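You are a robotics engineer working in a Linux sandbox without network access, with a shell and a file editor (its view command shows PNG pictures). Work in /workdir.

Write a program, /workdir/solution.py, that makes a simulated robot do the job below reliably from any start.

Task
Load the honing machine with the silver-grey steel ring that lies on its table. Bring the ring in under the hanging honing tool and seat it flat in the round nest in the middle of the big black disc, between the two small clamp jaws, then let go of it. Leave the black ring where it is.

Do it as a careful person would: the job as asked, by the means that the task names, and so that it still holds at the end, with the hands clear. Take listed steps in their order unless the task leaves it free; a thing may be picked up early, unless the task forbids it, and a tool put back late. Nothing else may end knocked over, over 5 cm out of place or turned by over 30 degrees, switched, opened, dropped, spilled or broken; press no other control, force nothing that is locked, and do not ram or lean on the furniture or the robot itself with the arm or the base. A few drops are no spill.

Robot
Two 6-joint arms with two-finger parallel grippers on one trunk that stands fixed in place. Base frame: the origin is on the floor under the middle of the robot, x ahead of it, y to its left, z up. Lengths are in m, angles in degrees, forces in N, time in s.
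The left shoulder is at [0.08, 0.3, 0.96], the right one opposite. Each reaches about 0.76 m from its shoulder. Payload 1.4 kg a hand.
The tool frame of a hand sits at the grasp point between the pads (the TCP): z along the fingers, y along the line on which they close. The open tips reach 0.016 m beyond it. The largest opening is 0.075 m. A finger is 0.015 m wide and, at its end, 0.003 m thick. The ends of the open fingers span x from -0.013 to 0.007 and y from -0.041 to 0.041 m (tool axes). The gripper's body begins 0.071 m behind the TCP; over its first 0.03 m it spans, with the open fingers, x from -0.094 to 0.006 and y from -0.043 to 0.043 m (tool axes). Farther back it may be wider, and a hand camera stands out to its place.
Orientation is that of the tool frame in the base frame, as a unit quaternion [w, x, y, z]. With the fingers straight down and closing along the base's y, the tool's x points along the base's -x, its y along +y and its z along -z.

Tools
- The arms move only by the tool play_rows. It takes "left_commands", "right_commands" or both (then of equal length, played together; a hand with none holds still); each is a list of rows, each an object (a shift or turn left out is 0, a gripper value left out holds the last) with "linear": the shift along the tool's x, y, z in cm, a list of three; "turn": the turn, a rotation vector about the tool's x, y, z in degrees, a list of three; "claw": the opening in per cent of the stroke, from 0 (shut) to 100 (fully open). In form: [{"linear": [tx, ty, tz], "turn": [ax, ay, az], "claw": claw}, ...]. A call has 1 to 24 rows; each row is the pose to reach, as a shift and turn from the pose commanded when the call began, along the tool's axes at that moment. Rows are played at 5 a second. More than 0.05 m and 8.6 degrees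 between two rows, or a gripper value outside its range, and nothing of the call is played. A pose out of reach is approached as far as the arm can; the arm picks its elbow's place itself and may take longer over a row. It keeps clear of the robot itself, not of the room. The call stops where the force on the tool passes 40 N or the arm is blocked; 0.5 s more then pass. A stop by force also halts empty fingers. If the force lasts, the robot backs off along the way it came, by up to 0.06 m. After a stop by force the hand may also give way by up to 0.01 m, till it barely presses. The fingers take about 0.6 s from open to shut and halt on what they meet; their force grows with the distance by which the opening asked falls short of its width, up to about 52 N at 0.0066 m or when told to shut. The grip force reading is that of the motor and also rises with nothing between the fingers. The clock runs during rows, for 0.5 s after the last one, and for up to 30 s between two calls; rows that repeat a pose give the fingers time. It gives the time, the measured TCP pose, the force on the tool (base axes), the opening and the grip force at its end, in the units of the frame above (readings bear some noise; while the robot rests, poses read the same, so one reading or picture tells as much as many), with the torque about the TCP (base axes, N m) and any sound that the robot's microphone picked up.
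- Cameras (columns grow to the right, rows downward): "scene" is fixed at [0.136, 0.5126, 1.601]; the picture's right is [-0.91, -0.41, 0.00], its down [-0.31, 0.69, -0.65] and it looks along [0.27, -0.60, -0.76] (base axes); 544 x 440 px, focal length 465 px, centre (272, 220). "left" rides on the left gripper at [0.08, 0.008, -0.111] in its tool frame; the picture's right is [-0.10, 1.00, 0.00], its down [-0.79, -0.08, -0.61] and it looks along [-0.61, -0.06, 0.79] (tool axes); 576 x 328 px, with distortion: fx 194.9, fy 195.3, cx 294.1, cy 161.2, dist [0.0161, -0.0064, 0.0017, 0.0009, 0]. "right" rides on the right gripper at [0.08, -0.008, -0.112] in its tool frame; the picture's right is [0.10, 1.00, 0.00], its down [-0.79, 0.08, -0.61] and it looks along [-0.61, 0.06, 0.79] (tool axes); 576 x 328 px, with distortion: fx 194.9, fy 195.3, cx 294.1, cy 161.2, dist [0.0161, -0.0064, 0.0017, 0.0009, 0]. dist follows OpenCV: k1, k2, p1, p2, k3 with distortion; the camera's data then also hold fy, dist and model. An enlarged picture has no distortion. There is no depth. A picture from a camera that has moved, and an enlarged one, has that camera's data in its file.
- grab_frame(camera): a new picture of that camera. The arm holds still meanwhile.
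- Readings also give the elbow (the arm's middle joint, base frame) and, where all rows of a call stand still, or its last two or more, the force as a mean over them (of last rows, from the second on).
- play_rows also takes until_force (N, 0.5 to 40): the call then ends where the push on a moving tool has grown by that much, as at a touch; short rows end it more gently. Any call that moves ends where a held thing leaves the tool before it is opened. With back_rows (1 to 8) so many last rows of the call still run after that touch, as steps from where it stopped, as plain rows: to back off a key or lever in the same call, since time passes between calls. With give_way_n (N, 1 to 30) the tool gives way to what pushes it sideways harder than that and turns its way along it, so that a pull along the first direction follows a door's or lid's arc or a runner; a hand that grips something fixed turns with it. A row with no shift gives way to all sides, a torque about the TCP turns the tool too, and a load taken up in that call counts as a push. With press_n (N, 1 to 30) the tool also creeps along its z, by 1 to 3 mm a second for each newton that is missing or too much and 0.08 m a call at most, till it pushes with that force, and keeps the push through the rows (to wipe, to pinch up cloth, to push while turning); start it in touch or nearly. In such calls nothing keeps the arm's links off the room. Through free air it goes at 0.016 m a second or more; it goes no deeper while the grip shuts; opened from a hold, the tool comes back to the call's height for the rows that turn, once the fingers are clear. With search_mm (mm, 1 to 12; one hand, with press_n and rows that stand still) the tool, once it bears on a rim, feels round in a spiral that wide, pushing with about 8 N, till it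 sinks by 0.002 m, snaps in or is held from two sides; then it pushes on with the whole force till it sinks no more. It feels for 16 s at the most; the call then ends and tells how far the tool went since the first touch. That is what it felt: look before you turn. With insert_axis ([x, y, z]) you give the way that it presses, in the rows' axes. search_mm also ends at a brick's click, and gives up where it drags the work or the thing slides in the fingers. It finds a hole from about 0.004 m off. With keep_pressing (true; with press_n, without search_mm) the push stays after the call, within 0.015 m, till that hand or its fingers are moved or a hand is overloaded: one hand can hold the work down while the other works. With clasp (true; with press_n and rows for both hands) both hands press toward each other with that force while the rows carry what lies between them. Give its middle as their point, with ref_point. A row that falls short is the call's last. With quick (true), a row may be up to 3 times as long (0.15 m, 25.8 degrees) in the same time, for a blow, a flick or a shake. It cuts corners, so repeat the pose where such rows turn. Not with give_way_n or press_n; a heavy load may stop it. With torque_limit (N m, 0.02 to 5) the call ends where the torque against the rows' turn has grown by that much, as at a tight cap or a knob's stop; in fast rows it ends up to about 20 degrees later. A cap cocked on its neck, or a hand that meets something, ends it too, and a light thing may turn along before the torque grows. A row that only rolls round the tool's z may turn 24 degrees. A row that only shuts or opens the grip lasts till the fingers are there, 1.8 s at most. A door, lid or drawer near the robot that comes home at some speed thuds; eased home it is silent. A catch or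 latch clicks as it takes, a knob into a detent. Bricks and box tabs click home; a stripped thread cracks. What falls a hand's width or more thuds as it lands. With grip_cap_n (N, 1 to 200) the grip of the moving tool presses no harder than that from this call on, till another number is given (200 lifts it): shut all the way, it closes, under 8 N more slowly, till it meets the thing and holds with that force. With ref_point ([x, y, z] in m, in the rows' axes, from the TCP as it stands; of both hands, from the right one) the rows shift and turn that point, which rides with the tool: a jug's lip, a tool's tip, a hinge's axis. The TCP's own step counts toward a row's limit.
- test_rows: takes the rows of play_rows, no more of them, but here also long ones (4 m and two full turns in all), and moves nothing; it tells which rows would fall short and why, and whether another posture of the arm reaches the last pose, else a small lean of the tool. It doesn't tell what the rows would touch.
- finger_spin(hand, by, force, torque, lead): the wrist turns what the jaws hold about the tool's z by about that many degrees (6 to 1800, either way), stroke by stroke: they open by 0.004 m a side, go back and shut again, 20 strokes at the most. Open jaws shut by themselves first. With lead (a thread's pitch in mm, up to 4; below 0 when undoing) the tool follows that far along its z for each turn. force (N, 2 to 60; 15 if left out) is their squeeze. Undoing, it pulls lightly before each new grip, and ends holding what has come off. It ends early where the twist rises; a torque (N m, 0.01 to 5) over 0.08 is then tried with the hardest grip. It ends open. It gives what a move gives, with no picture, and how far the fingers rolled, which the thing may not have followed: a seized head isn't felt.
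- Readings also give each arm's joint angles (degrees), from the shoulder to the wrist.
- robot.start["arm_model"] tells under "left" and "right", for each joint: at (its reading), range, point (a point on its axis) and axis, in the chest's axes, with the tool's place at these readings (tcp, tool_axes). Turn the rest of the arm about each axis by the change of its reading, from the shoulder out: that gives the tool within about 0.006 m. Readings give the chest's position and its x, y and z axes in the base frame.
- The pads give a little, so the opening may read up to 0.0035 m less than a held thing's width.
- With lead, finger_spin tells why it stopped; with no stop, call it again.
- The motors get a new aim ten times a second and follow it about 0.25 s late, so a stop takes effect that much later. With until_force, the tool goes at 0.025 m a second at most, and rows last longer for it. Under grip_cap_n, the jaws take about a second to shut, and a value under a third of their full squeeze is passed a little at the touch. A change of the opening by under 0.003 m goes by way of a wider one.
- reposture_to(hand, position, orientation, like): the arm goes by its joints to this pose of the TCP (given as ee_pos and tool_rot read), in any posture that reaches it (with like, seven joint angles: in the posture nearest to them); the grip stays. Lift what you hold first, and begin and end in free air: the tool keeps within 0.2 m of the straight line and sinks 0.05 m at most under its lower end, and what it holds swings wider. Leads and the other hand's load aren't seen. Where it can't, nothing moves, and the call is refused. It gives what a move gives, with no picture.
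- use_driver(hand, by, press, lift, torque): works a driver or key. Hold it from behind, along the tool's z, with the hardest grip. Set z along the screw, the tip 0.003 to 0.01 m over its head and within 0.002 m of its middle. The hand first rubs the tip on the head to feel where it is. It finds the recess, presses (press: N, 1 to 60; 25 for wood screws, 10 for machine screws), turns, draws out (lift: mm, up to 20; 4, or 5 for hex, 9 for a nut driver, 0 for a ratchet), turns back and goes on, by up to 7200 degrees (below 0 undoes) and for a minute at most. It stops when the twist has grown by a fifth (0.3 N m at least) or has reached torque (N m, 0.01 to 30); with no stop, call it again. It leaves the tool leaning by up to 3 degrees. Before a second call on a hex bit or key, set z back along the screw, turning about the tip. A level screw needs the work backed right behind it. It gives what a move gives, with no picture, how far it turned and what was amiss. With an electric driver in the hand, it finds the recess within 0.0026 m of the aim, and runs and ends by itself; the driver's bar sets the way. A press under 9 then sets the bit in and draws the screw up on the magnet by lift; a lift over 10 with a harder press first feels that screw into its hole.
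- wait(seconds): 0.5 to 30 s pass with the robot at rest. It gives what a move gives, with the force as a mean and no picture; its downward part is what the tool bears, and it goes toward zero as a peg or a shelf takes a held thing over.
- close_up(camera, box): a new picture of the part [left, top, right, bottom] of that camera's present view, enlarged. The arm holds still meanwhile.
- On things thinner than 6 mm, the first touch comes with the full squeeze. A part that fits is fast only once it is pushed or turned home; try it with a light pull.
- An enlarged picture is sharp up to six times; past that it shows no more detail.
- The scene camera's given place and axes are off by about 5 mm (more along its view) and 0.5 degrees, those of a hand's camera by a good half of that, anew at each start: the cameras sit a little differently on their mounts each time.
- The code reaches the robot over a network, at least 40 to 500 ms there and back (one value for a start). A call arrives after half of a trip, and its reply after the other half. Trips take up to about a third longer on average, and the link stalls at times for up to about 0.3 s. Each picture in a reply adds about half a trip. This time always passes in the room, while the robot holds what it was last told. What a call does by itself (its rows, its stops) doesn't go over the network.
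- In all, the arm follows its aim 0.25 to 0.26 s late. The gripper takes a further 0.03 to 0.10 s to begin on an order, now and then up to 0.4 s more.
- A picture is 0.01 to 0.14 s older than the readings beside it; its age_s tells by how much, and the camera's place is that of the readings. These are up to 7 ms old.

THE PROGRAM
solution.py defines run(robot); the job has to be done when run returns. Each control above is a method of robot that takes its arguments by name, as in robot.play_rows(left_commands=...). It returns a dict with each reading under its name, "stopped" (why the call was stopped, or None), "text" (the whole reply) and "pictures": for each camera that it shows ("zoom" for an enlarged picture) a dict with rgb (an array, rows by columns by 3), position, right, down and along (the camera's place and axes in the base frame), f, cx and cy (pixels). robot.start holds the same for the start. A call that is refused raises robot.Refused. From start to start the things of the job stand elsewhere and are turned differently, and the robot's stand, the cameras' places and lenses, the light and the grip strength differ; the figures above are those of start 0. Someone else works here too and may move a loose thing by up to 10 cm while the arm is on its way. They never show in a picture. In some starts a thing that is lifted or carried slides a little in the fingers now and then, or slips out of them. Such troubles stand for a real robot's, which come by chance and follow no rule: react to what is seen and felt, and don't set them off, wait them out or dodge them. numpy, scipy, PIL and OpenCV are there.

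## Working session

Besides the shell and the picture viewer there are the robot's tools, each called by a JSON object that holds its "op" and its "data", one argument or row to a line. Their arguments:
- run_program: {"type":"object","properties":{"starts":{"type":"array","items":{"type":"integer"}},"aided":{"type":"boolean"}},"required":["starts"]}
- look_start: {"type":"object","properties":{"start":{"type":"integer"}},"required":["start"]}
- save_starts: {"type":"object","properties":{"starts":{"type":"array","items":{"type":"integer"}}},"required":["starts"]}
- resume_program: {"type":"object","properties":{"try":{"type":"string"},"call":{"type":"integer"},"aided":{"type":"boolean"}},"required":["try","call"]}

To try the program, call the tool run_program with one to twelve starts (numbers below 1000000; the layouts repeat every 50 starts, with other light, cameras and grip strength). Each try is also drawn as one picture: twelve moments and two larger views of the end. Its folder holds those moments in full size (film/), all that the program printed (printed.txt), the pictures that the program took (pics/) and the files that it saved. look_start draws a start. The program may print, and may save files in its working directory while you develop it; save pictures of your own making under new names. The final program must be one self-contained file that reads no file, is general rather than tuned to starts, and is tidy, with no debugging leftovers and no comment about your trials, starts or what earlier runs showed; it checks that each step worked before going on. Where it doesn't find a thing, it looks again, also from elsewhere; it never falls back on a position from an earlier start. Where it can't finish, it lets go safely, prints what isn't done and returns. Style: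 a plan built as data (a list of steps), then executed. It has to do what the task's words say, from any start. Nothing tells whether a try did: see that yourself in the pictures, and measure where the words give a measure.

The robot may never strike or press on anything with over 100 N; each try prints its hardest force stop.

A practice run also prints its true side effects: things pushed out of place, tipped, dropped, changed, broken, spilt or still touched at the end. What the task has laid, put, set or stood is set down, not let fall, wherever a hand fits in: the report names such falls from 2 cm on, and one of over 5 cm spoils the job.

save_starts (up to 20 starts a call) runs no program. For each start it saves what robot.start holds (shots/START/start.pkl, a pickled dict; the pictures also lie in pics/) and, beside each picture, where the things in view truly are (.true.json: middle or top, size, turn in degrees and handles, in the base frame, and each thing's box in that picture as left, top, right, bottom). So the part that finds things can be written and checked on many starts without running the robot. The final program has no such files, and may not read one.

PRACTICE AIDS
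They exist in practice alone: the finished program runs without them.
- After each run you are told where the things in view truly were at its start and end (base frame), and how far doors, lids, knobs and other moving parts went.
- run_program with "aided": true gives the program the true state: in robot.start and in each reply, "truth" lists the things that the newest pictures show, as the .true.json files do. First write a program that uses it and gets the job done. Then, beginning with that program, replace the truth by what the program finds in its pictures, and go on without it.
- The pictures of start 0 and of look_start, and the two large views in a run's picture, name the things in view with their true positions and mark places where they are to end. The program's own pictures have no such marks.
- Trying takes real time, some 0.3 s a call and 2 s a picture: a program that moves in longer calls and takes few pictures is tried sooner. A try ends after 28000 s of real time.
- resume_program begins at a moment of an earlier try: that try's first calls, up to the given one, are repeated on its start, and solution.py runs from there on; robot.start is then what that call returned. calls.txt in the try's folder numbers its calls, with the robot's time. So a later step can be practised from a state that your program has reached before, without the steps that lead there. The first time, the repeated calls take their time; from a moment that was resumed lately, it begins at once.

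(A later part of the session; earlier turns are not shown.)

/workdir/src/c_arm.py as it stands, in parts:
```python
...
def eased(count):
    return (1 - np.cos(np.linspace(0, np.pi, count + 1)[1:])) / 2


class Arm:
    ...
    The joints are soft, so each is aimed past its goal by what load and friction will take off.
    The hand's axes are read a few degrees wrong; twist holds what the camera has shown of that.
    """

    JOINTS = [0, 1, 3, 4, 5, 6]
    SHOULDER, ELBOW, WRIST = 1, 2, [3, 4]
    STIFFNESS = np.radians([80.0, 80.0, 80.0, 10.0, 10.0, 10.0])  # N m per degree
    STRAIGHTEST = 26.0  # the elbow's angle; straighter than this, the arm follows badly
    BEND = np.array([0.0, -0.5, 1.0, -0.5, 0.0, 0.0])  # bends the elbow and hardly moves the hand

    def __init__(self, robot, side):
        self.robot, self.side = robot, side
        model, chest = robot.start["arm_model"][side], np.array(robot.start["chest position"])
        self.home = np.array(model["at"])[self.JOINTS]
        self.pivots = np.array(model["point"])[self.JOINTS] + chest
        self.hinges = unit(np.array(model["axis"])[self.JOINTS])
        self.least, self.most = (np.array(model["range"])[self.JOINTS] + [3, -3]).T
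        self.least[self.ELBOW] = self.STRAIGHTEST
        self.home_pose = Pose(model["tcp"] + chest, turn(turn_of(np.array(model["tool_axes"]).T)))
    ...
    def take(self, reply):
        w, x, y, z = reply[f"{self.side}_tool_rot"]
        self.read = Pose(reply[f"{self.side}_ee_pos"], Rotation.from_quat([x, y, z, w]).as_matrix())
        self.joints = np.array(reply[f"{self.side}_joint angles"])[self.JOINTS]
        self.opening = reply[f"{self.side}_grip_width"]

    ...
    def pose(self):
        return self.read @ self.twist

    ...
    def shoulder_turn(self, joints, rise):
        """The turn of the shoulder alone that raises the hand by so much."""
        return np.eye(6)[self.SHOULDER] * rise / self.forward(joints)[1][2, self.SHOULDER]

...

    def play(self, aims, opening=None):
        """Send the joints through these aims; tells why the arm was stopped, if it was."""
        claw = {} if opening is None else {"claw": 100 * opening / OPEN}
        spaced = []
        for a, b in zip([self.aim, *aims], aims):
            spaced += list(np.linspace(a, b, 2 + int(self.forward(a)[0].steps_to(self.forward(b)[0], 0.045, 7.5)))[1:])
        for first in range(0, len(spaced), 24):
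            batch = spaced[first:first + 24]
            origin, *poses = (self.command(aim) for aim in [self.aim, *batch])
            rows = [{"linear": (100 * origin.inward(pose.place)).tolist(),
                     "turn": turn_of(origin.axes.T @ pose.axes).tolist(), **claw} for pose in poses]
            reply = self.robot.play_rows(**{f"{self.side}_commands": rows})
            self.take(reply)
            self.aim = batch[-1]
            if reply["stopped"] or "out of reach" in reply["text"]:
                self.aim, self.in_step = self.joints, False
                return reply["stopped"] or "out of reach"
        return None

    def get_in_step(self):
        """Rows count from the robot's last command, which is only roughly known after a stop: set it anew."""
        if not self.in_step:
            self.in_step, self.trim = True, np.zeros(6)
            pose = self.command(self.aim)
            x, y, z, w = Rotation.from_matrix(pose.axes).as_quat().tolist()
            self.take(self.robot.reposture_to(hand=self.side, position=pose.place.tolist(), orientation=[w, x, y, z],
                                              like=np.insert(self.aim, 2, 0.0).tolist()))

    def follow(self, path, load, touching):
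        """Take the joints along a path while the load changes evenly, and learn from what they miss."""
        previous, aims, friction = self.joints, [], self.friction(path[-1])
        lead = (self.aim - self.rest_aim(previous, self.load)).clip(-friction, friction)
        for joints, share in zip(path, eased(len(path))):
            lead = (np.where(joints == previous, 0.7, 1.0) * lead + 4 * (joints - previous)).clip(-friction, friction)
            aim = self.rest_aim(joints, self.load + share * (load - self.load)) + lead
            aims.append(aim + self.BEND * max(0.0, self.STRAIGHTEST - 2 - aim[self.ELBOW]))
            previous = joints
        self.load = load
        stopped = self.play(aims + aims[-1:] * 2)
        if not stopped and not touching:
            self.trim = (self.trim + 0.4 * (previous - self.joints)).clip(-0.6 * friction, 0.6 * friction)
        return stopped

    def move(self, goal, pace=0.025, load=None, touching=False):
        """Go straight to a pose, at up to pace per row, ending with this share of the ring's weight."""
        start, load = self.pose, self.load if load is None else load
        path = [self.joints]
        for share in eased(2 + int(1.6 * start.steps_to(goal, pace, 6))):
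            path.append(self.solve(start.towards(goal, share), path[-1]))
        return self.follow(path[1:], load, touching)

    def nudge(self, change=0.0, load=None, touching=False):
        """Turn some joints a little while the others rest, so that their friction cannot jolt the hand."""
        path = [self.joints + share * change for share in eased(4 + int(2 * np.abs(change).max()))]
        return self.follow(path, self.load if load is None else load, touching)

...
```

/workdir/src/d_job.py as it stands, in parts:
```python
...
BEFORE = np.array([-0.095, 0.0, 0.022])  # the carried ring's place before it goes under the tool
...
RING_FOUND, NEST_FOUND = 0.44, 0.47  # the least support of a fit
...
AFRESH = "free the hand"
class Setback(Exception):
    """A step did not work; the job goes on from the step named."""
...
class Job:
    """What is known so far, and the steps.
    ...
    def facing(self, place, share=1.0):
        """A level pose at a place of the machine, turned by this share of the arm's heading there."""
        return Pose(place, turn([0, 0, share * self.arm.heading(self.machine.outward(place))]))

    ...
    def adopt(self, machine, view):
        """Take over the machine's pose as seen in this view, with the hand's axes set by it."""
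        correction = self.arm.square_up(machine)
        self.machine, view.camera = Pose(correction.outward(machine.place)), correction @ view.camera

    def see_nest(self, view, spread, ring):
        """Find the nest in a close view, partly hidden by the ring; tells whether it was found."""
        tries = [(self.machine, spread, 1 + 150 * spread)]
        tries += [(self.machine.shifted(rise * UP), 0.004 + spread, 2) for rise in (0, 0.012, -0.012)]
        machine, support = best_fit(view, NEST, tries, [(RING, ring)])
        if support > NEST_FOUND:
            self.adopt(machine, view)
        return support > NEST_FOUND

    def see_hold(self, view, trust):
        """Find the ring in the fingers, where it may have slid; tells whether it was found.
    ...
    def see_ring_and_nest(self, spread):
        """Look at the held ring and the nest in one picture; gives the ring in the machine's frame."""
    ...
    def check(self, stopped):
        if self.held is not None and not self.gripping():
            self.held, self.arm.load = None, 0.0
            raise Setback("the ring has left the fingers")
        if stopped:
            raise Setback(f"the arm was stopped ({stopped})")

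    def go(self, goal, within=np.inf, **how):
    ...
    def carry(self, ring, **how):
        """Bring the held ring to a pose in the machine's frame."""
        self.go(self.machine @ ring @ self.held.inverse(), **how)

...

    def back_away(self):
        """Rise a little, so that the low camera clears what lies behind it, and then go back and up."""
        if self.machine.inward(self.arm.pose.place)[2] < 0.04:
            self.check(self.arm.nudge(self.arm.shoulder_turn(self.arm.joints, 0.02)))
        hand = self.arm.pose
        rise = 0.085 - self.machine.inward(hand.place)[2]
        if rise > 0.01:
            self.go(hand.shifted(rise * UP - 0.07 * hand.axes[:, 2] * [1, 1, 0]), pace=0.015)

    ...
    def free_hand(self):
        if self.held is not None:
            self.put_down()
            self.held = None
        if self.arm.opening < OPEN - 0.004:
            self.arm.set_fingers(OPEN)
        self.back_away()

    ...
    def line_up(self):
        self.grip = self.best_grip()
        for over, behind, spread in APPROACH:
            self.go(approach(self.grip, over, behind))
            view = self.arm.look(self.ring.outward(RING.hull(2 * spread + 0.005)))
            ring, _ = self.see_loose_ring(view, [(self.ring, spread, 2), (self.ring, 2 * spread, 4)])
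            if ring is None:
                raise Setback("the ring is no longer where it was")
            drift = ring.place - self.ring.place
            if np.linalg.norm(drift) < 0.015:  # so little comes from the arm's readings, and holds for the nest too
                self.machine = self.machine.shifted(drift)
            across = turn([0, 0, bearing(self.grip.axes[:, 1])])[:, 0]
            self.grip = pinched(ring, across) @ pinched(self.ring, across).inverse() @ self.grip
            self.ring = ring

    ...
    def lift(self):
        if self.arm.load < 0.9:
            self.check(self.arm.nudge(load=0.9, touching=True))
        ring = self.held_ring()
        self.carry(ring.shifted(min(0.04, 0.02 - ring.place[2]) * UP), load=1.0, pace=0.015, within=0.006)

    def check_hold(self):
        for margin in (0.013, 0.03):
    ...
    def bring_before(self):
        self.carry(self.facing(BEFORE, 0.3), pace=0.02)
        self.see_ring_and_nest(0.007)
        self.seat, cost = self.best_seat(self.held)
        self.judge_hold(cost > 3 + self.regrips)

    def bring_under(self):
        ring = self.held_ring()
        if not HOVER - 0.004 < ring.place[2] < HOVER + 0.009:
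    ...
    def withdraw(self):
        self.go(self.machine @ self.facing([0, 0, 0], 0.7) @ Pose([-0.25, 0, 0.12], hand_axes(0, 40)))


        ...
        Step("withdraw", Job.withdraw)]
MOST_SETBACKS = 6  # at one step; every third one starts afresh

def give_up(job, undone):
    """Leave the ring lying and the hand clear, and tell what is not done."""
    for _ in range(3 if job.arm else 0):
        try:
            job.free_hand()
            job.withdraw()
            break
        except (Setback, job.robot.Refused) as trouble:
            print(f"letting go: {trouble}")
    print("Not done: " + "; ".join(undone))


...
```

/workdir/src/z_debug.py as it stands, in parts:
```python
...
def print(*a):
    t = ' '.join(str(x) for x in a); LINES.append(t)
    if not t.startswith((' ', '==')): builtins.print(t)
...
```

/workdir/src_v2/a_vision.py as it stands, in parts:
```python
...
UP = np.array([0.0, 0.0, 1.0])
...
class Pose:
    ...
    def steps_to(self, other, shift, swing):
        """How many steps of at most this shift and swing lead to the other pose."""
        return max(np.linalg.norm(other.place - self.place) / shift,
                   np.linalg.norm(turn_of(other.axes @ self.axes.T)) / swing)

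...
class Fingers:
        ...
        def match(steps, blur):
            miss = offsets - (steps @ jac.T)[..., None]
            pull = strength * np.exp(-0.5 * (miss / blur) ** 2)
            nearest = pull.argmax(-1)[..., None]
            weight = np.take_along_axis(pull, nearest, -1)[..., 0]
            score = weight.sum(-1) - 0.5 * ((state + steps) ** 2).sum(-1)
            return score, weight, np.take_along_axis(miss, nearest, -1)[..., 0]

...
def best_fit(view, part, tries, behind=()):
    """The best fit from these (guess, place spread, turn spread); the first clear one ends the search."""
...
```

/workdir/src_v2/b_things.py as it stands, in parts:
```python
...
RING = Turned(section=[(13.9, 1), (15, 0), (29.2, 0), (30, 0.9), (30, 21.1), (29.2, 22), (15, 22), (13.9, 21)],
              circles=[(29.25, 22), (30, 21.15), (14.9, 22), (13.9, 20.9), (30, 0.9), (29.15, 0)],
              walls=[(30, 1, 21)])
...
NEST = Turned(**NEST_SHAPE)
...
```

```bash
cd /workdir && cp good_v3.py solution.py && cat runs/031_start40/exp.txt; echo; echo ======; cat runs/030_start40/exp.txt; echo; echo =====; cat runs/030_start30/exp.txt; sed -n 1,150p src/a_vision.py
```

```text
reset [-0.85 -0.43 -4.2 ] 28mm 5.5deg 
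  all 0 [-1.   -0.52 -4.31] 30mm 5.8deg
  all 1 [-1.15 -0.71 -4.32] 33mm 6.2deg
  all 2 [-1.31 -0.9  -4.13] 35mm 6.4deg
  all 3 [-1.36 -0.99 -4.24] 37mm 6.6deg
  all 4 [-1.51 -1.18 -4.05] 39mm 6.8deg
  all 5 [-1.66 -1.27 -4.16] 42mm 7.2deg
  all 6 stopped in row 1 (left hand): the arm was blocked; the 
reset [-1.15 -1.13 -3.6 ] 34mm 6.0deg 
  all5 0 [-1.3  -1.22 -3.91] 37mm 6.5deg
  all5 1 [-1.45 -1.31 -4.12] 40mm 6.9deg
  all5 2 [-1.51 -1.4  -3.93] 41mm 6.9deg
  all5 3 [-1.66 -1.49 -4.14] 44mm 7.3deg
  all5 4 [-1.81 -1.58 -4.15] 46mm 7.6deg
  all5 5 [-1.96 -1.67 -4.06] 47mm 7.7deg
  all5 6 [-2.11 -1.66 -4.17] 49mm 8.0deg
  all5 7 [-2.26 -1.75 -4.38] 52mm 8.4deg
  all5 8 stopped in row 5 (left hand): the arm was blocked; the 
reset [-1.35 -0.53 -3.8 ] 32mm 5.7deg 
  wrist 0 [-1.35 -0.53 -3.91] 32mm 5.8deg
  wrist 1 [-1.35 -0.53 -4.02] 32mm 5.9deg
  wrist 2 [-1.35 -0.83 -3.93] 35mm 6.1deg
  wrist 3 [-1.35 -0.83 -4.04] 35mm 6.2deg
  wrist 4 [-1.35 -0.83 -4.15] 35mm 6.3deg
  wrist 5 [-1.35 -0.93 -4.06] 36mm 6.4deg
  wrist 6 [-1.35 -0.93 -4.17] 36mm 6.5deg
  wrist 7 [-1.35 -0.93 -4.28] 37mm 6.6deg
  wrist 8 [-1.35 -0.93 -4.39] 37mm 6.7deg
  wrist 9 [-1.35 -0.93 -4.6 ] 38mm 6.9deg
  wrist 10 [-1.35 -1.03 -4.11] 37mm 6.5deg
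  wrist 11 [-1.35 -1.03 -4.22] 37mm 6.6deg
  wrist 12 [-1.35 -1.03 -4.33] 38mm 6.7deg
  wrist 13 [-1.35 -1.03 -4.44] 38mm 6.8deg
reset [-1.25 -1.23 -3.  ] 33mm 5.6deg 
  arm 0 [-1.4  -1.32 -3.4 ] 37mm 6.2deg
  arm 1 [-1.45 -1.41 -3.7 ] 39mm 6.6deg
  arm 2 [-1.61 -1.5  -4.  ] 43mm 7.2deg
  arm 3 [-1.76 -1.49 -4.  ] 44mm 7.3deg
  arm 4 [-1.91 -1.58 -4.  ] 46mm 7.5deg
  arm 5 [-2.06 -1.27 -4.2 ] 46mm 7.6deg
  arm 6 [-2.21 -1.36 -4.3 ] 48mm 7.9deg
  arm 7 [-2.36 -1.45 -4.1 ] 49mm 8.0deg
  arm 8 stopped in row 2 (left hand): the arm was blocked; the 
reset [-1.15 -1.33 -3.5 ] 35mm 6.0deg 
  peak 3 [-0.75 -0.93 -4.  ] 30mm 5.8deg
reset [-0.75 -0.93 -3.6 ] 29mm 5.4deg 
  peak 8 [-0.65 -0.83 -3.8 ] 28mm 5.3deg
reset [-0.65 -0.93 -3.6 ] 28mm 5.2deg 
  peak 16 [-0.65 -0.93 -3.8 ] 29mm 5.4deg
======

=====
"""Load the honing machine: seat the silver-grey ring in the nest under the honing tool.

The ring and the nest are found by fitting their edges to camera pictures. The hand comes in steeply
slanted, so that it passes under the honing tool, and is steered by what its own camera sees.
Lengths are in m and angles in degrees unless a table says otherwise.
"""

from collections import Counter, namedtuple
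from itertools import product

import cv2
import numpy as np
from scipy.spatial.transform import Rotation

# ---------------------------------------------------------------------------------------- geometry

UP = np.array([0.0, 0.0, 1.0])


def unit(v):
    return v / np.maximum(np.linalg.norm(v, axis=-1, keepdims=True), 1e-12)


def turn(vector):
    """Rotation matrix of a rotation vector."""
    return cv2.Rodrigues(np.radians(np.array(vector, float)))[0]


def turn_of(matrix):
    """Rotation vector of a rotation matrix."""
    return Rotation.from_matrix(matrix).as_rotvec(degrees=True)


def bearing(vector):
    return np.degrees(np.arctan2(vector[1], vector[0]))


def hand_axes(yaw, slant):
    """Tool axes with the fingers slanted from straight down towards the yaw, closing level."""
    return turn([0, 0, yaw]) @ turn([0, 180 - slant, 0])


class Pose:
    """A place and three axes."""

    def __init__(self, place=(0, 0, 0), axes=np.eye(3)):
        self.place, self.axes = np.array(place, float), np.array(axes, float)

    def __matmul__(self, other):
        return Pose(self.outward(other.place), self.axes @ other.axes)

    def inverse(self):
        return Pose(-self.place @ self.axes, self.axes.T)

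    def outward(self, points):
        return np.asarray(points) @ self.axes.T + self.place

    def inward(self, points):
        return (np.asarray(points) - self.place) @ self.axes

    def shifted(self, shift):
        return Pose(self.place + shift, self.axes)

    def towards(self, other, share):
        swing = turn_of(other.axes @ self.axes.T)
        return Pose(self.place + share * (other.place - self.place), turn(share * swing) @ self.axes)

    def steps_to(self, other, shift, swing):
        """How many steps of at most this shift and swing lead to the other pose."""
        return max(np.linalg.norm(other.place - self.place) / shift,
                   np.linalg.norm(turn_of(other.axes @ self.axes.T)) / swing)

    def tilt(self):
        return np.degrees(np.arccos(np.clip(self.axes[2, 2], -1, 1)))


# ------------------------------------------------------------------------------------------ vision

class View:
    """A picture together with its camera."""

    def __init__(self, picture):
        self.camera = Pose(picture["position"], np.array([picture["right"], picture["down"], picture["along"]]).T)
        self.dist = picture.get("dist")
        self.focal = np.array([picture["f"], picture.get("fy", picture["f"])], float)
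        self.centre = np.array([picture["cx"], picture["cy"]], float) - (0.5 if self.dist is None else 0.0)
        self.grey = np.asarray(picture["rgb"], np.float32).mean(axis=2)
        self.tone = cv2.GaussianBlur(np.log(self.grey + 30.0), (0, 0), 0.6)
        self.size = np.array(self.grey.shape[::-1])

    def project(self, points):
        local = self.camera.inward(points)
        xy = np.clip(local[..., :2] / np.maximum(local[..., 2:], 1e-3), -2.0, 2.0)
        if self.dist is not None:
            k1, k2, p1, p2, k3 = self.dist
            x, y, r2 = xy[..., 0], xy[..., 1], (xy ** 2).sum(-1)
            gain = 1 + r2 * (k1 + r2 * (k2 + r2 * k3))
            xy = np.stack([x * gain + 2 * p1 * x * y + p2 * (r2 + 2 * x * x),
                           y * gain + 2 * p2 * x * y + p1 * (r2 + 2 * y * y)], -1)
        return xy * self.focal + self.centre

    def shows(self, pixels, margin=2):
        return ((pixels >= margin) & (pixels <= self.size - 1 - margin)).all(-1)

    def sample(self, image, pixels):
        flat = pixels.reshape(len(pixels), -1, 2).astype(np.float32)
        values = cv2.remap(image, flat, None, cv2.INTER_LINEAR, borderMode=cv2.BORDER_REPLICATE)
        return values.reshape(pixels.shape[:-1])

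    def box_round(self, points):
        """The box of the picture's shape that holds the points, enlarging six times at most."""
        pixels = self.project(points)
        low, high = pixels.min(0), pixels.max(0)
        size = self.size * np.clip(((high - low) / self.size).max(), 1 / 6, 0.9)
        corner = np.clip((low + high - size) / 2, 0, self.size - 1 - size)
        return [int(v) for v in (*corner, *(corner + size))]


def circle(radius, height, count=24, shift=0.0, arc=(0, 360)):
    angle = np.radians(np.linspace(*arc, count + 1))
    return np.c_[shift + radius * np.cos(angle), radius * np.sin(angle), np.full(count + 1, height)]


class Turned:
    """A round part, given in mm by its section (radius, height), its edge circles (radius, height),
    its walls (radius, bottom, top) and any further edge lines."""

    CELL = 0.00025

    def __init__(self, section, circles, walls, lines=()):
        self.walls, self.lines, self.round = walls, list(lines), not lines
        for radius, height in circles:
            count = int(np.clip(radius * 1.2, 18, 90))
            self.lines.append(circle(radius * (1 + (np.pi / count) ** 2 / 3), height, count))
        section = np.array(section) / 1000
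        (self.radius, self.top), self.bottom = section.max(0), section[:, 1].min()
        self.low = self.bottom - 0.002
        cells = np.round((section - [0, self.low]) / self.CELL).astype(np.int32)
        mask = np.zeros(cells.max(0)[::-1] + 8, np.uint8)
        cv2.fillPoly(mask, [cells], 1)
        self.mask = cv2.erode(mask, np.ones((3, 3), np.uint8)) > 0

    def hull(self, margin):
        """Points that enclose the part with a margin."""
        return np.vstack([circle(self.radius + margin, z) for z in (self.bottom - margin, self.top + margin)])

    def hides(self, points, eye):
        """Which points this part hides from the eye, both in its own frame."""
        steps = np.r_[np.arange(0.0007, 0.01, 0.0007), np.arange(0.01, 0.14, 0.002)]
        ray = points[:, None] + unit(eye - points)[:, None] * steps[:, None]cat: runs/030_start40/exp.txt: No such file or directory
cat: runs/030_start30/exp.txt: No such file or directory
```

```bash
cd /workdir && cat > t19.py <<'E'
import glob,re,numpy as np
np.set_printoptions(precision=1,suppress=True,linewidth=200)
def vec(s): return np.array([float(x) for x in s.split()])
rows=[]
for f in sorted(glob.glob('runs/0[12]*_start*/debug.txt')):
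    if int(f[5:8])<13: continue
    L=open(f).read().split('\n'); step='';seen=set();d=None;nb=[];pitch=None;first={}
    for l in L:
        if l.startswith('=='):
            step=l[3:l.index(' t ')]; first[step]=first.get(step,0)+1
        m=re.match(r'\s+fit (\w+) sup ([\d.]+) moved \[(.*?)\] turned \[(.*?)\] in-machine \[(.*?)\]',l)
        if m and first.get(step)==1:
            if step=='line up with the ring' and d is None: d=vec(m[3])
            if step=='look over the table' and m[1]=='NEST_ON_DISC' and (pitch is None or float(m[2])>pitch[0]): pitch=(float(m[2]),vec(m[4]))
            if step=='bring the ring before the nest' and m[1]=='NEST': nb.append((float(m[2]),vec(m[5])))
    if d is not None and nb:
        b=max(nb,key=lambda x:x[0]); rows.append((f[5:-10],np.linalg.norm(d),b[0],np.linalg.norm(b[1]),d,b[1],pitch[1]))
print(len(rows))
for k in (1,2,3): print(np.percentile([r[k] for r in rows],[0,5,25,50,75,95,100]).round(2).tolist())
for r in sorted(rows,key=lambda r:-r[1])[:10]: print(r[0],'%.1f %.2f %.1f'%r[1:4],*r[4:])
print()
for r in sorted(rows,key=lambda r:r[2])[:12]: print(r[0],'%.1f %.2f %.1f'%r[1:4],*r[4:])
print()
for r in sorted(rows,key=lambda r:-r[3])[:10]: print(r[0],'%.1f %.2f %.1f'%r[1:4],*r[4:])
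E
python3 t19.py; cat mont.py; cat summ.py
```

```text
79
[1.44, 1.97, 3.6, 4.88, 7.33, 11.94, 16.86]
[0.47, 0.61, 0.65, 0.67, 0.7, 0.72, 0.73]
[0.78, 2.85, 4.67, 6.17, 8.28, 10.79, 23.93]
029_start40 16.9 0.47 23.9 [-14.    1.3   9.3] [-18.3   2.6  15.2] [-2.8 -5.6  2.1]
021_start0 15.2 0.69 4.6 [-2.6  8.9 12.1] [-2.8  0.9  3.6] [-1.   2.3  2.1]
021_start4 12.1 0.64 5.3 [ 5.1 -1.6 10.9] [-2.   2.9  3.9] [ 5.  -1.2 -3. ]
020_start4 12.0 0.66 4.1 [ 0.7 -8.2  8.8] [-1.3  1.3  3.7] [ 5.  -1.2 -2.7]
020_start9 11.9 0.68 8.5 [-4.6  3.3 10.5] [-1.   8.   2.7] [-3.9 -3.   3. ]
025_start4 11.8 0.66 3.9 [ 0.1 -9.   7.7] [-0.7  1.8  3.4] [ 5.  -1.2 -2.7]
021_start14 11.6 0.68 10.8 [-6.3  1.2  9.7] [-0.8 10.1  3.6] [-7.1 -0.8  2. ]
026_start209 11.4 0.73 6.4 [-4.4  3.4 10. ] [0.2 5.8 2.7] [-4.1 -2.8  2.4]
021_start9 11.3 0.68 9.7 [-3.9  3.9  9.9] [3.3 8.2 4. ] [-3.7 -2.9  3.3]
026_start214 11.0 0.69 11.5 [-4.4  3.   9.6] [ 1.5 10.3  5. ] [-7.  -1.2  3.3]

029_start40 16.9 0.47 23.9 [-14.    1.3   9.3] [-18.3   2.6  15.2] [-2.8 -5.6  2.1]
026_start203 4.9 0.58 4.3 [-0.3  1.8 -4.6] [-0.4  1.5  4. ] [-2.9  3.5 -0. ]
018_start20 5.2 0.61 12.4 [4.2 2.5 1.8] [-6.1 10.5  2.7] [-0.3  1.4  1.9]
024_start22 3.0 0.61 8.6 [ 0.1 -2.8  1.1] [-1.4  7.8  3.4] [-2.7  2.8  3.7]
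026_start216 3.7 0.61 9.5 [0.8 0.7 3.5] [-4.2  7.8  3.3] [ 0.8 -0.2 -0.5]
018_start22 2.2 0.62 9.2 [ 2.1 -0.1  0.5] [-3.8  7.7  3.3] [-2.6  3.   3.5]
019_start22 4.7 0.62 11.2 [4.5 1.1 0.9] [-4.1 10.   2.8] [-2.6  2.7  4.4]
019_start23 4.5 0.62 9.6 [4.1 0.9 1.5] [-4.1  8.1  3. ] [-0.6  2.2  1.1]
025_start22 2.1 0.62 6.2 [ 0.4 -1.9  0.7] [-2.4  4.9  2.9] [-2.7  2.8  4.1]
016_start11 4.1 0.63 7.7 [ 3.7 -0.6 -1.7] [-1.6  4.7  5.9] [-2.7  3.7  3.9]
019_start20 3.2 0.63 10.4 [2.4 1.1 1.8] [-5.7  8.2  3. ] [-0.4  1.5  0.9]
025_start13 4.6 0.63 4.7 [ 2.4 -1.9 -3.5] [-2.9  2.   3.1] [0.2 3.6 3.2]

029_start40 16.9 0.47 23.9 [-14.    1.3   9.3] [-18.3   2.6  15.2] [-2.8 -5.6  2.1]
018_start20 5.2 0.61 12.4 [4.2 2.5 1.8] [-6.1 10.5  2.7] [-0.3  1.4  1.9]
026_start214 11.0 0.69 11.5 [-4.4  3.   9.6] [ 1.5 10.3  5. ] [-7.  -1.2  3.3]
019_start22 4.7 0.62 11.2 [4.5 1.1 0.9] [-4.1 10.   2.8] [-2.6  2.7  4.4]
021_start14 11.6 0.68 10.8 [-6.3  1.2  9.7] [-0.8 10.1  3.6] [-7.1 -0.8  2. ]
019_start20 3.2 0.63 10.4 [2.4 1.1 1.8] [-5.7  8.2  3. ] [-0.4  1.5  0.9]
016_start16 4.0 0.65 10.2 [0.7 0.7 3.9] [-4.3  8.8  3. ] [ 1.   0.  -0.5]
020_start2 4.9 0.66 10.1 [ 4.8  0.7 -0.3] [-3.1  8.3  4.8] [-0.4  2.7  0.7]
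020_start12 3.6 0.70 9.9 [-1.5  0.8  3.2] [-4.1  8.1  3.9] [ 0.3 -0.9  1.9]
016_start18 9.9 0.65 9.8 [-6.2  1.6  7.5] [-1.8  8.8  3.9] [-1.5 -2.6  1.5]
import sys,pickle,numpy as np,cv2
from PIL import Image
def mont(ims,cols,fn,labels=None,W=576,H=None):
    H=H or max(i.shape[0] for i in ims)
    out=np.zeros(((len(ims)+cols-1)//cols*H,cols*W,3),'uint8')
    for k,im in enumerate(ims):
        im=np.ascontiguousarray(im[:H,:W]).copy()
        if labels: cv2.putText(im,str(labels[k]),(4,14),0,0.5,(255,255,0),1)
        out[k//cols*H:k//cols*H+im.shape[0],k%cols*W:k%cols*W+im.shape[1]]=im
    Image.fromarray(out).save(fn)
if __name__=='__main__':
    L=pickle.load(open(sys.argv[1]+'/log.pkl','rb'))
    if len(sys.argv)>2: L=[l for l in L if l['tag'] in sys.argv[2:]]
    ims=[(l['pic']['rgb'] if l['cam']=='scene' else l['pic']['rgb'][::-1,::-1]) for l in L]
    ims=[(255*(i/255.)**.8).astype('uint8') for i in ims]
    ims=[i if i.shape[0]<=328 else i[56:384] for i in ims]
    mont(ims,3,'m1.png',[l['tag'] for l in L])
import sys,glob,re,pickle,numpy as np
for d in sorted(glob.glob(f'runs/{sys.argv[1]}_start*'),key=lambda d:int(d.split('start')[1])):
    try: L=open(d+'/debug.txt').read().split('\n')
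    except: print(d,'no debug'); continue
    step='';cen=0;tips=[];elb=[];msgs=[];held=''
    for l in L:
        l=re.sub(' +',' ',l)
        if l.startswith('=='): step=l[3:9]
        elif l.startswith(' #'):
            if step=='centre': cen+=1
            if step in('centre','lower '): elb.append(float(re.search(r'elb (\S+)',l).group(1)))
        elif l.startswith(' SEEN') or l.startswith(' held tip'):
            t=np.array(re.search(r'tip \[([^\]]*)\]',l).group(1).split(),float)
            if not tips or abs(t[2]-tips[-1][1])>2.5: tips.append((t[0],t[2],step))
            if l.startswith(' held'): held=l[l.index(']')+2:]
        elif l and not l.startswith(' '): msgs.append(l[:60])
    print(d.split('start')[1],'nudges',cen,'elb',(min(elb),max(elb)) if elb else '', 'tips',[(float(a),float(b),c) for a,b,c in tips],held,[m for m in msgs if not m.startswith('Done')])
```

```bash
cd /workdir && cat > t20.py <<'E'
import glob,re,numpy as np,collections
np.set_printoptions(precision=2,suppress=True,linewidth=200)
S=collections.defaultdict(list)
for f in sorted(glob.glob('runs/0[12]*_start*/debug.txt')):
    if int(f[5:8])<16: continue
    L=open(f).read().split('\n'); step='';cur=[];name=None
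    for l in L+['']:
        m=re.match(r'\s+fit (\w+) sup ([\d.]+)',l)
        if cur and (not m or m[1]!=name): S[step,name].append((max(cur),f[5:-10])); cur=[]
        if l.startswith('=='): step=l[3:l.index(' t ')]
        if m: name=m[1]; cur.append(float(m[2]))
for k,v in S.items():
    v.sort(); print(k,len(v),np.percentile([a for a,_ in v],[0,2,10,50,90]),v[:4])
E
python3 t20.py
```

```text
('find the nest', 'NEST') 87 [0.   0.   0.52 0.63 0.68] [(0.0, '021_start0'), (0.0, '021_start12'), (0.0, '024_start0'), (0.0, '024_start12')]
('choose the arm', 'FINGERS') 80 [0.67 0.67 0.72 0.82 0.88] [(0.67, '016_start13'), (0.67, '018_start13'), (0.67, '020_start13'), (0.67, '025_start13')]
('look over the table', 'NEST_ON_DISC') 127 [0.54 0.57 0.61 0.65 0.68] [(0.54, '016_start11'), (0.54, '020_start2'), (0.56, '019_start24'), (0.57, '020_start12')]
('look over the table', 'RING') 268 [0.47 0.53 0.57 0.66 0.74] [(0.47, '021_start12'), (0.5, '019_start22'), (0.5, '021_start0'), (0.51, '018_start22')]
('line up with the ring', 'RING') 222 [0.25 0.52 0.56 0.61 0.67] [(0.25, '021_start0'), (0.25, '021_start7'), (0.27, '021_start4'), (0.4, '021_start1')]
('check the hold', 'RING') 110 [0.5  0.52 0.57 0.62 0.67] [(0.5, '018_start20'), (0.51, '019_start23'), (0.52, '018_start20'), (0.53, '026_start203')]
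('bring the ring before the nest', 'RING') 105 [0.54 0.55 0.57 0.63 0.67] [(0.54, '018_start20'), (0.54, '018_start20'), (0.55, '019_start20'), (0.56, '018_start20')]
('bring the ring before the nest', 'NEST') 105 [0.47 0.6  0.62 0.67 0.71] [(0.47, '029_start40'), (0.58, '026_start203'), (0.6, '019_start23'), (0.61, '018_start20')]
('centre the ring over the nest', 'RING') 260 [0.47 0.52 0.54 0.63 0.67] [(0.47, '025_start13'), (0.5, '018_start20'), (0.51, '019_start20'), (0.51, '019_start20')]
('centre the ring over the nest', 'NEST') 260 [0.31 0.57 0.6  0.67 0.7 ] [(0.31, '018_start13'), (0.53, '018_start20'), (0.53, '018_start20'), (0.53, '019_start23')]
('lower the ring into the nest', 'RING') 82 [0.48 0.54 0.58 0.64 0.72] [(0.48, '026_start203'), (0.53, '024_start22'), (0.55, '019_start20'), (0.55, '024_start4')]
('lower the ring into the nest', 'NEST') 82 [0.6  0.61 0.63 0.68 0.73] [(0.6, '019_start20'), (0.61, '018_start20'), (0.61, '019_start24'), (0.61, '025_start22')]
('check the seat', 'NEST') 125 [0.27 0.66 0.69 0.74 0.78] [(0.27, '025_start13'), (0.65, '026_start203'), (0.66, '019_start22'), (0.66, '026_start203')]
('check the seat', 'RING') 78 [0.59 0.62 0.64 0.71 0.76] [(0.59, '026_start203'), (0.62, '018_start20'), (0.62, '019_start20'), (0.62, '019_start24')]
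('look over the table', 'NEST') 11 [0.66 0.66 0.66 0.75 0.76] [(0.66, '021_start0'), (0.66, '021_start12'), (0.7, '020_start13'), (0.72, '020_start9')]
('line up with the ring', 'NEST') 6 [0.28 0.32 0.48 0.69 0.75] [(0.28, '020_start4'), (0.68, '020_start13'), (0.68, '020_start13'), (0.7, '020_start4')]
```

```bash
cd /workdir && cp -r src src_v3 && python3 - <<'E'
import re
def sub(f,a,b):
    s=open(f).read(); assert s.count(a)==1,(f,a,s.count(a)); open(f,'w').write(s.replace(a,b))
A='src/c_arm.py'; J='src/d_job.py'
sub(A,'''    BEND = np.array([0.0, -0.5, 1.0, -0.5, 0.0, 0.0])  # bends the elbow and hardly moves the hand
''','''    BEND = np.array([0.0, -0.5, 1.0, -0.5, 0.0, 0.0])  # bends the elbow and hardly moves the hand
    SLACK = np.array([0.0, 0.5, 0.5, 0.5, 0.0, 0.0])  # the share of its friction that each joint rests a load on
''')
sub(A,'''            self.take(self.robot.reposture_to(hand=self.side, position=pose.place.tolist(), orientation=[w, x, y, z],
                                              like=np.insert(self.aim, 2, 0.0).tolist()))
''','''            self.stop_in(self.robot.reposture_to(hand=self.side, position=pose.place.tolist(), orientation=[w, x, y, z],
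                                                 like=np.insert(self.aim, 2, 0.0).tolist()))
''')
sub(A,'''            reply = self.robot.play_rows(**{f"{self.side}_commands": rows})
            self.take(reply)
            self.aim = batch[-1]
            if reply["stopped"] or "out of reach" in reply["text"]:
                self.aim, self.in_step = self.joints, False
                return reply["stopped"] or "out of reach"
        return None
''','''            reply, self.aim = self.robot.play_rows(**{f"{self.side}_commands": rows}), batch[-1]
            stopped = self.stop_in(reply)
            if stopped:
                return stopped
        return None
''')
sub(A,'''    def play(self, aims, opening=None):
''','''    def stop_in(self, reply):
        """Take the reply to a move; tells why the arm was stopped, if it was."""
        self.take(reply)
        if reply["stopped"] or "out of reach" in reply["text"]:
            self.aim, self.in_step = self.joints, False
            return reply["stopped"] or "out of reach"
        return None

    def play(self, aims, opening=None):
''')
sub(A,'''        """Send the joints through these aims; tells why the arm was stopped, if it was."""''','''        """Send the joints through these aims; this and the moves below tell why the arm was stopped, if it was."""''')
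sub(A,'''        self.load = load
        stopped = self.play(aims + aims[-1:] * 2)
''','''        aims += aims[-1:] * 2
        if load:  # a hand that ends far below its command counts as blocked, so friction is left to bear a part
            aims += [aims[-1], np.maximum(aims[-1], aims[-1] + (self.SLACK > 0) * (self.SLACK * friction - lead))]
        self.load, stopped = load, self.play(aims)
''')
sub(A,"eased(2 + int(1.6 * start.steps_to(goal, pace, 6)))","eased(min(20, 2 + int(1.6 * start.steps_to(goal, pace, 6))))")
sub(A,"at up to pace per row","at about pace per row")
sub(J,'''        machine, support = best_fit(view, NEST, tries, [(RING, ring)])
        if support > NEST_FOUND:
            self.adopt(machine, view)
        return support > NEST_FOUND
''','''        machine, support = best_fit(view, NEST, tries, [(RING, ring)])
        found = support > NEST_FOUND + 10 * spread  # the wider the search, the better a false fit can be
        if found:
            self.adopt(machine, view)
        return found
''')
sub(J,'''        if stopped:
            raise Setback(f"the arm was stopped ({stopped})")
''','''        if stopped:
            raise Setback(f"the arm was stopped ({stopped})", AFRESH if self.held is None else "lift the ring")
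''')
sub(J,"if np.linalg.norm(drift) < 0.015:","if np.linalg.norm(drift) < 0.022:")
sub(J,'''load=1.0, pace=0.015, within=0.006)
''','''load=1.0, pace=0.015, within=0.006)
        self.arm.get_in_step()
''')
sub(J,'''        self.carry(self.facing(BEFORE, 0.3), pace=0.02)
        self.see_ring_and_nest(0.007)
''','''        self.carry(self.facing(BEFORE, 0.3), pace=0.02)
        try:
            self.see_ring_and_nest(0.007)
        except Setback:  # from higher up, the ring hides less of the nest
            self.carry(self.facing(BEFORE + 0.025 * UP, 0.3))
            self.see_ring_and_nest(0.01)
''')
sub(J,'''    def back_away(self):
''','''    def sink(self):
        """Let a ring that is still held sink onto whatever lies under it."""
        for _ in range(0 if self.held is None else 8):
            height = self.arm.pose.place[2]
            self.arm.nudge(self.arm.shoulder_turn(self.arm.joints, -0.015), load=0.0, touching=True)
            if height - self.arm.pose.place[2] < 0.004:
                break
        self.held = None

    def back_away(self):
''')
sub(J,'''MOST_SETBACKS = 6''','''WAY_OUT = [Job.free_hand, Job.sink, Job.free_hand, Job.withdraw]  # where the job cannot be finished
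MOST_SETBACKS = 6''')
sub(J,'''    for _ in range(3 if job.arm else 0):
        try:
            job.free_hand()
            job.withdraw()
            break
''','''    for action in WAY_OUT if job.arm else []:
        try:
            action(job)
''')
E
./build.sh && awk 'length>120{print FILENAME": "FNR}' src/[a-d]*.py
```

```text
(no output)
```

{"op": "run_program", "data": {
  "starts": [40,90,140],
  "aided": true
}}

```text
start 40: the program ran to its end; ended at 63 s after 34 calls; force stops 0; side effects: none; picture: runs/032_start40/film.png
truly, at the start (base frame, m): raw ring middle [0.455, 0.015, 0.871], turned -23.0 degrees; honing nest top [0.68, 0.07, 0.89], turned -90.0 degrees; master ring middle [0.477, 0.187, 0.871], turned -90.0 degrees; clamp jaw middle [0.68, 0.139, 0.909], slid to -0.0 (shut 0.0, open 0.022); clamp jaw middle [0.68, 0.001, 0.909], slid to -0.0 (shut 0.0, open 0.022)
truly, at the end (base frame, m): raw ring middle [0.679, 0.071, 0.901], turned -24.0 degrees; honing nest top [0.68, 0.07, 0.89], turned -90.0 degrees; master ring middle [0.477, 0.187, 0.871], turned -90.0 degrees; clamp jaw middle [0.68, 0.139, 0.909], slid to -0.0 (shut 0.0, open 0.022); clamp jaw middle [0.68, 0.001, 0.909], slid to -0.0 (shut 0.0, open 0.022); honing mandrel middle [0.68, 0.07, 1.196], turned to 0.0 degrees (shut 0.0, open 360.0)
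truly, parts that move: clamp jaw slides from 0 (shut) to 22 (open) mm: -0 at the start, -0 to -0 on the way, -0 at the end; honing mandrel turns from 0 (shut) to 360 (open) degrees: 0 at the start, 0 to 0 on the way, 0 at the end
Done: the ring lies flat in the nest.

start 90: the program ran to its end; ended at 172 s after 84 calls; force stops 0; side effects: none; picture: runs/032_start90/film.png
truly, at the start (base frame, m): raw ring middle [0.455, 0.015, 0.871], turned -23.0 degrees; honing nest top [0.68, 0.07, 0.89], turned -90.0 degrees; master ring middle [0.477, 0.187, 0.871], turned -90.0 degrees; clamp jaw middle [0.68, 0.139, 0.909], slid to -0.0 (shut 0.0, open 0.022); clamp jaw middle [0.68, 0.001, 0.909], slid to -0.0 (shut 0.0, open 0.022)
truly, at the end (base frame, m): raw ring middle [0.679, 0.068, 0.901], turned -14.0 degrees; honing nest top [0.68, 0.07, 0.89], turned -90.0 degrees; master ring middle [0.477, 0.187, 0.871], turned -90.0 degrees; clamp jaw middle [0.68, 0.139, 0.909], slid to -0.0 (shut 0.0, open 0.022); clamp jaw middle [0.68, 0.001, 0.909], slid to -0.0 (shut 0.0, open 0.022); honing mandrel middle [0.68, 0.07, 1.196], turned to 0.0 degrees (shut 0.0, open 360.0)
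truly, parts that move: clamp jaw slides from 0 (shut) to 22 (open) mm: -0 at the start, -0 to -0 on the way, -0 at the end; honing mandrel turns from 0 (shut) to 360 (open) degrees: 0 at the start, 0 to 0 on the way, 0 at the end
lower the ring into the nest: the arm was stopped (stopped in row 11 (left hand): the arm was blocked; the commanded pose is now the measured one)
centre the ring over the nest: the arm was stopped (stopped in row 8 (left hand): the arm was blocked; the commanded pose is now the measured one)
lift the ring: the arm was stopped (stopped in row 6 (left hand): the arm was blocked; the commanded pose is now the measured one)
lift the ring: the arm was stopped (stopped in row 6 (left hand): the arm was blocked; the commanded pose is now the measured one)
bring the ring under the tool: the arm was stopped (stopped in row 18 (left hand): the arm was blocked; the commanded pose is now the measured one)
centre the ring over the nest: the arm was stopped (stopped in row 8 (left hand): the arm was blocked; the commanded pose is now the measured one)
bring the ring before the nest: the arm was stopped (stopped in row 13 (left hand): the arm was blocked; the commanded pose is now the measured one)
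Done: the ring lies flat in the nest.

start 140: the program ran to its end; ended at 82 s after 41 calls; force stops 0; side effects: none; picture: runs/032_start140/film.png
truly, at the start (base frame, m): raw ring middle [0.455, 0.015, 0.871], turned -23.0 degrees; honing nest top [0.68, 0.07, 0.89], turned -90.0 degrees; master ring middle [0.477, 0.187, 0.871], turned -90.0 degrees; clamp jaw middle [0.68, 0.139, 0.909], slid to -0.0 (shut 0.0, open 0.022); clamp jaw middle [0.68, 0.001, 0.909], slid to -0.0 (shut 0.0, open 0.022)
truly, at the end (base frame, m): raw ring middle [0.68, 0.071, 0.901], turned -15.0 degrees; honing nest top [0.68, 0.07, 0.89], turned -90.0 degrees; master ring middle [0.477, 0.187, 0.871], turned -90.0 degrees; clamp jaw middle [0.68, 0.139, 0.909], slid to -0.0 (shut 0.0, open 0.022); clamp jaw middle [0.68, 0.001, 0.909], slid to -0.0 (shut 0.0, open 0.022); honing mandrel middle [0.68, 0.07, 1.196], turned to 0.0 degrees (shut 0.0, open 360.0)
truly, parts that move: clamp jaw slides from 0 (shut) to 22 (open) mm: -0 at the start, -0 to -0 on the way, -0 at the end; honing mandrel turns from 0 (shut) to 360 (open) degrees: 0 at the start, 0 to 0 on the way, 0 at the end
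bring the ring under the tool: the arm was stopped (stopped in row 19 (left hand): the arm was blocked; the commanded pose is now the measured one)
lift the ring: the arm was stopped (stopped in row 8 (left hand): the arm was blocked; the commanded pose is now the measured one)
lift the ring: the arm was stopped (stopped in row 8 (left hand): the arm was blocked; the commanded pose is now the measured one)
Done: the ring lies flat in the nest.
```

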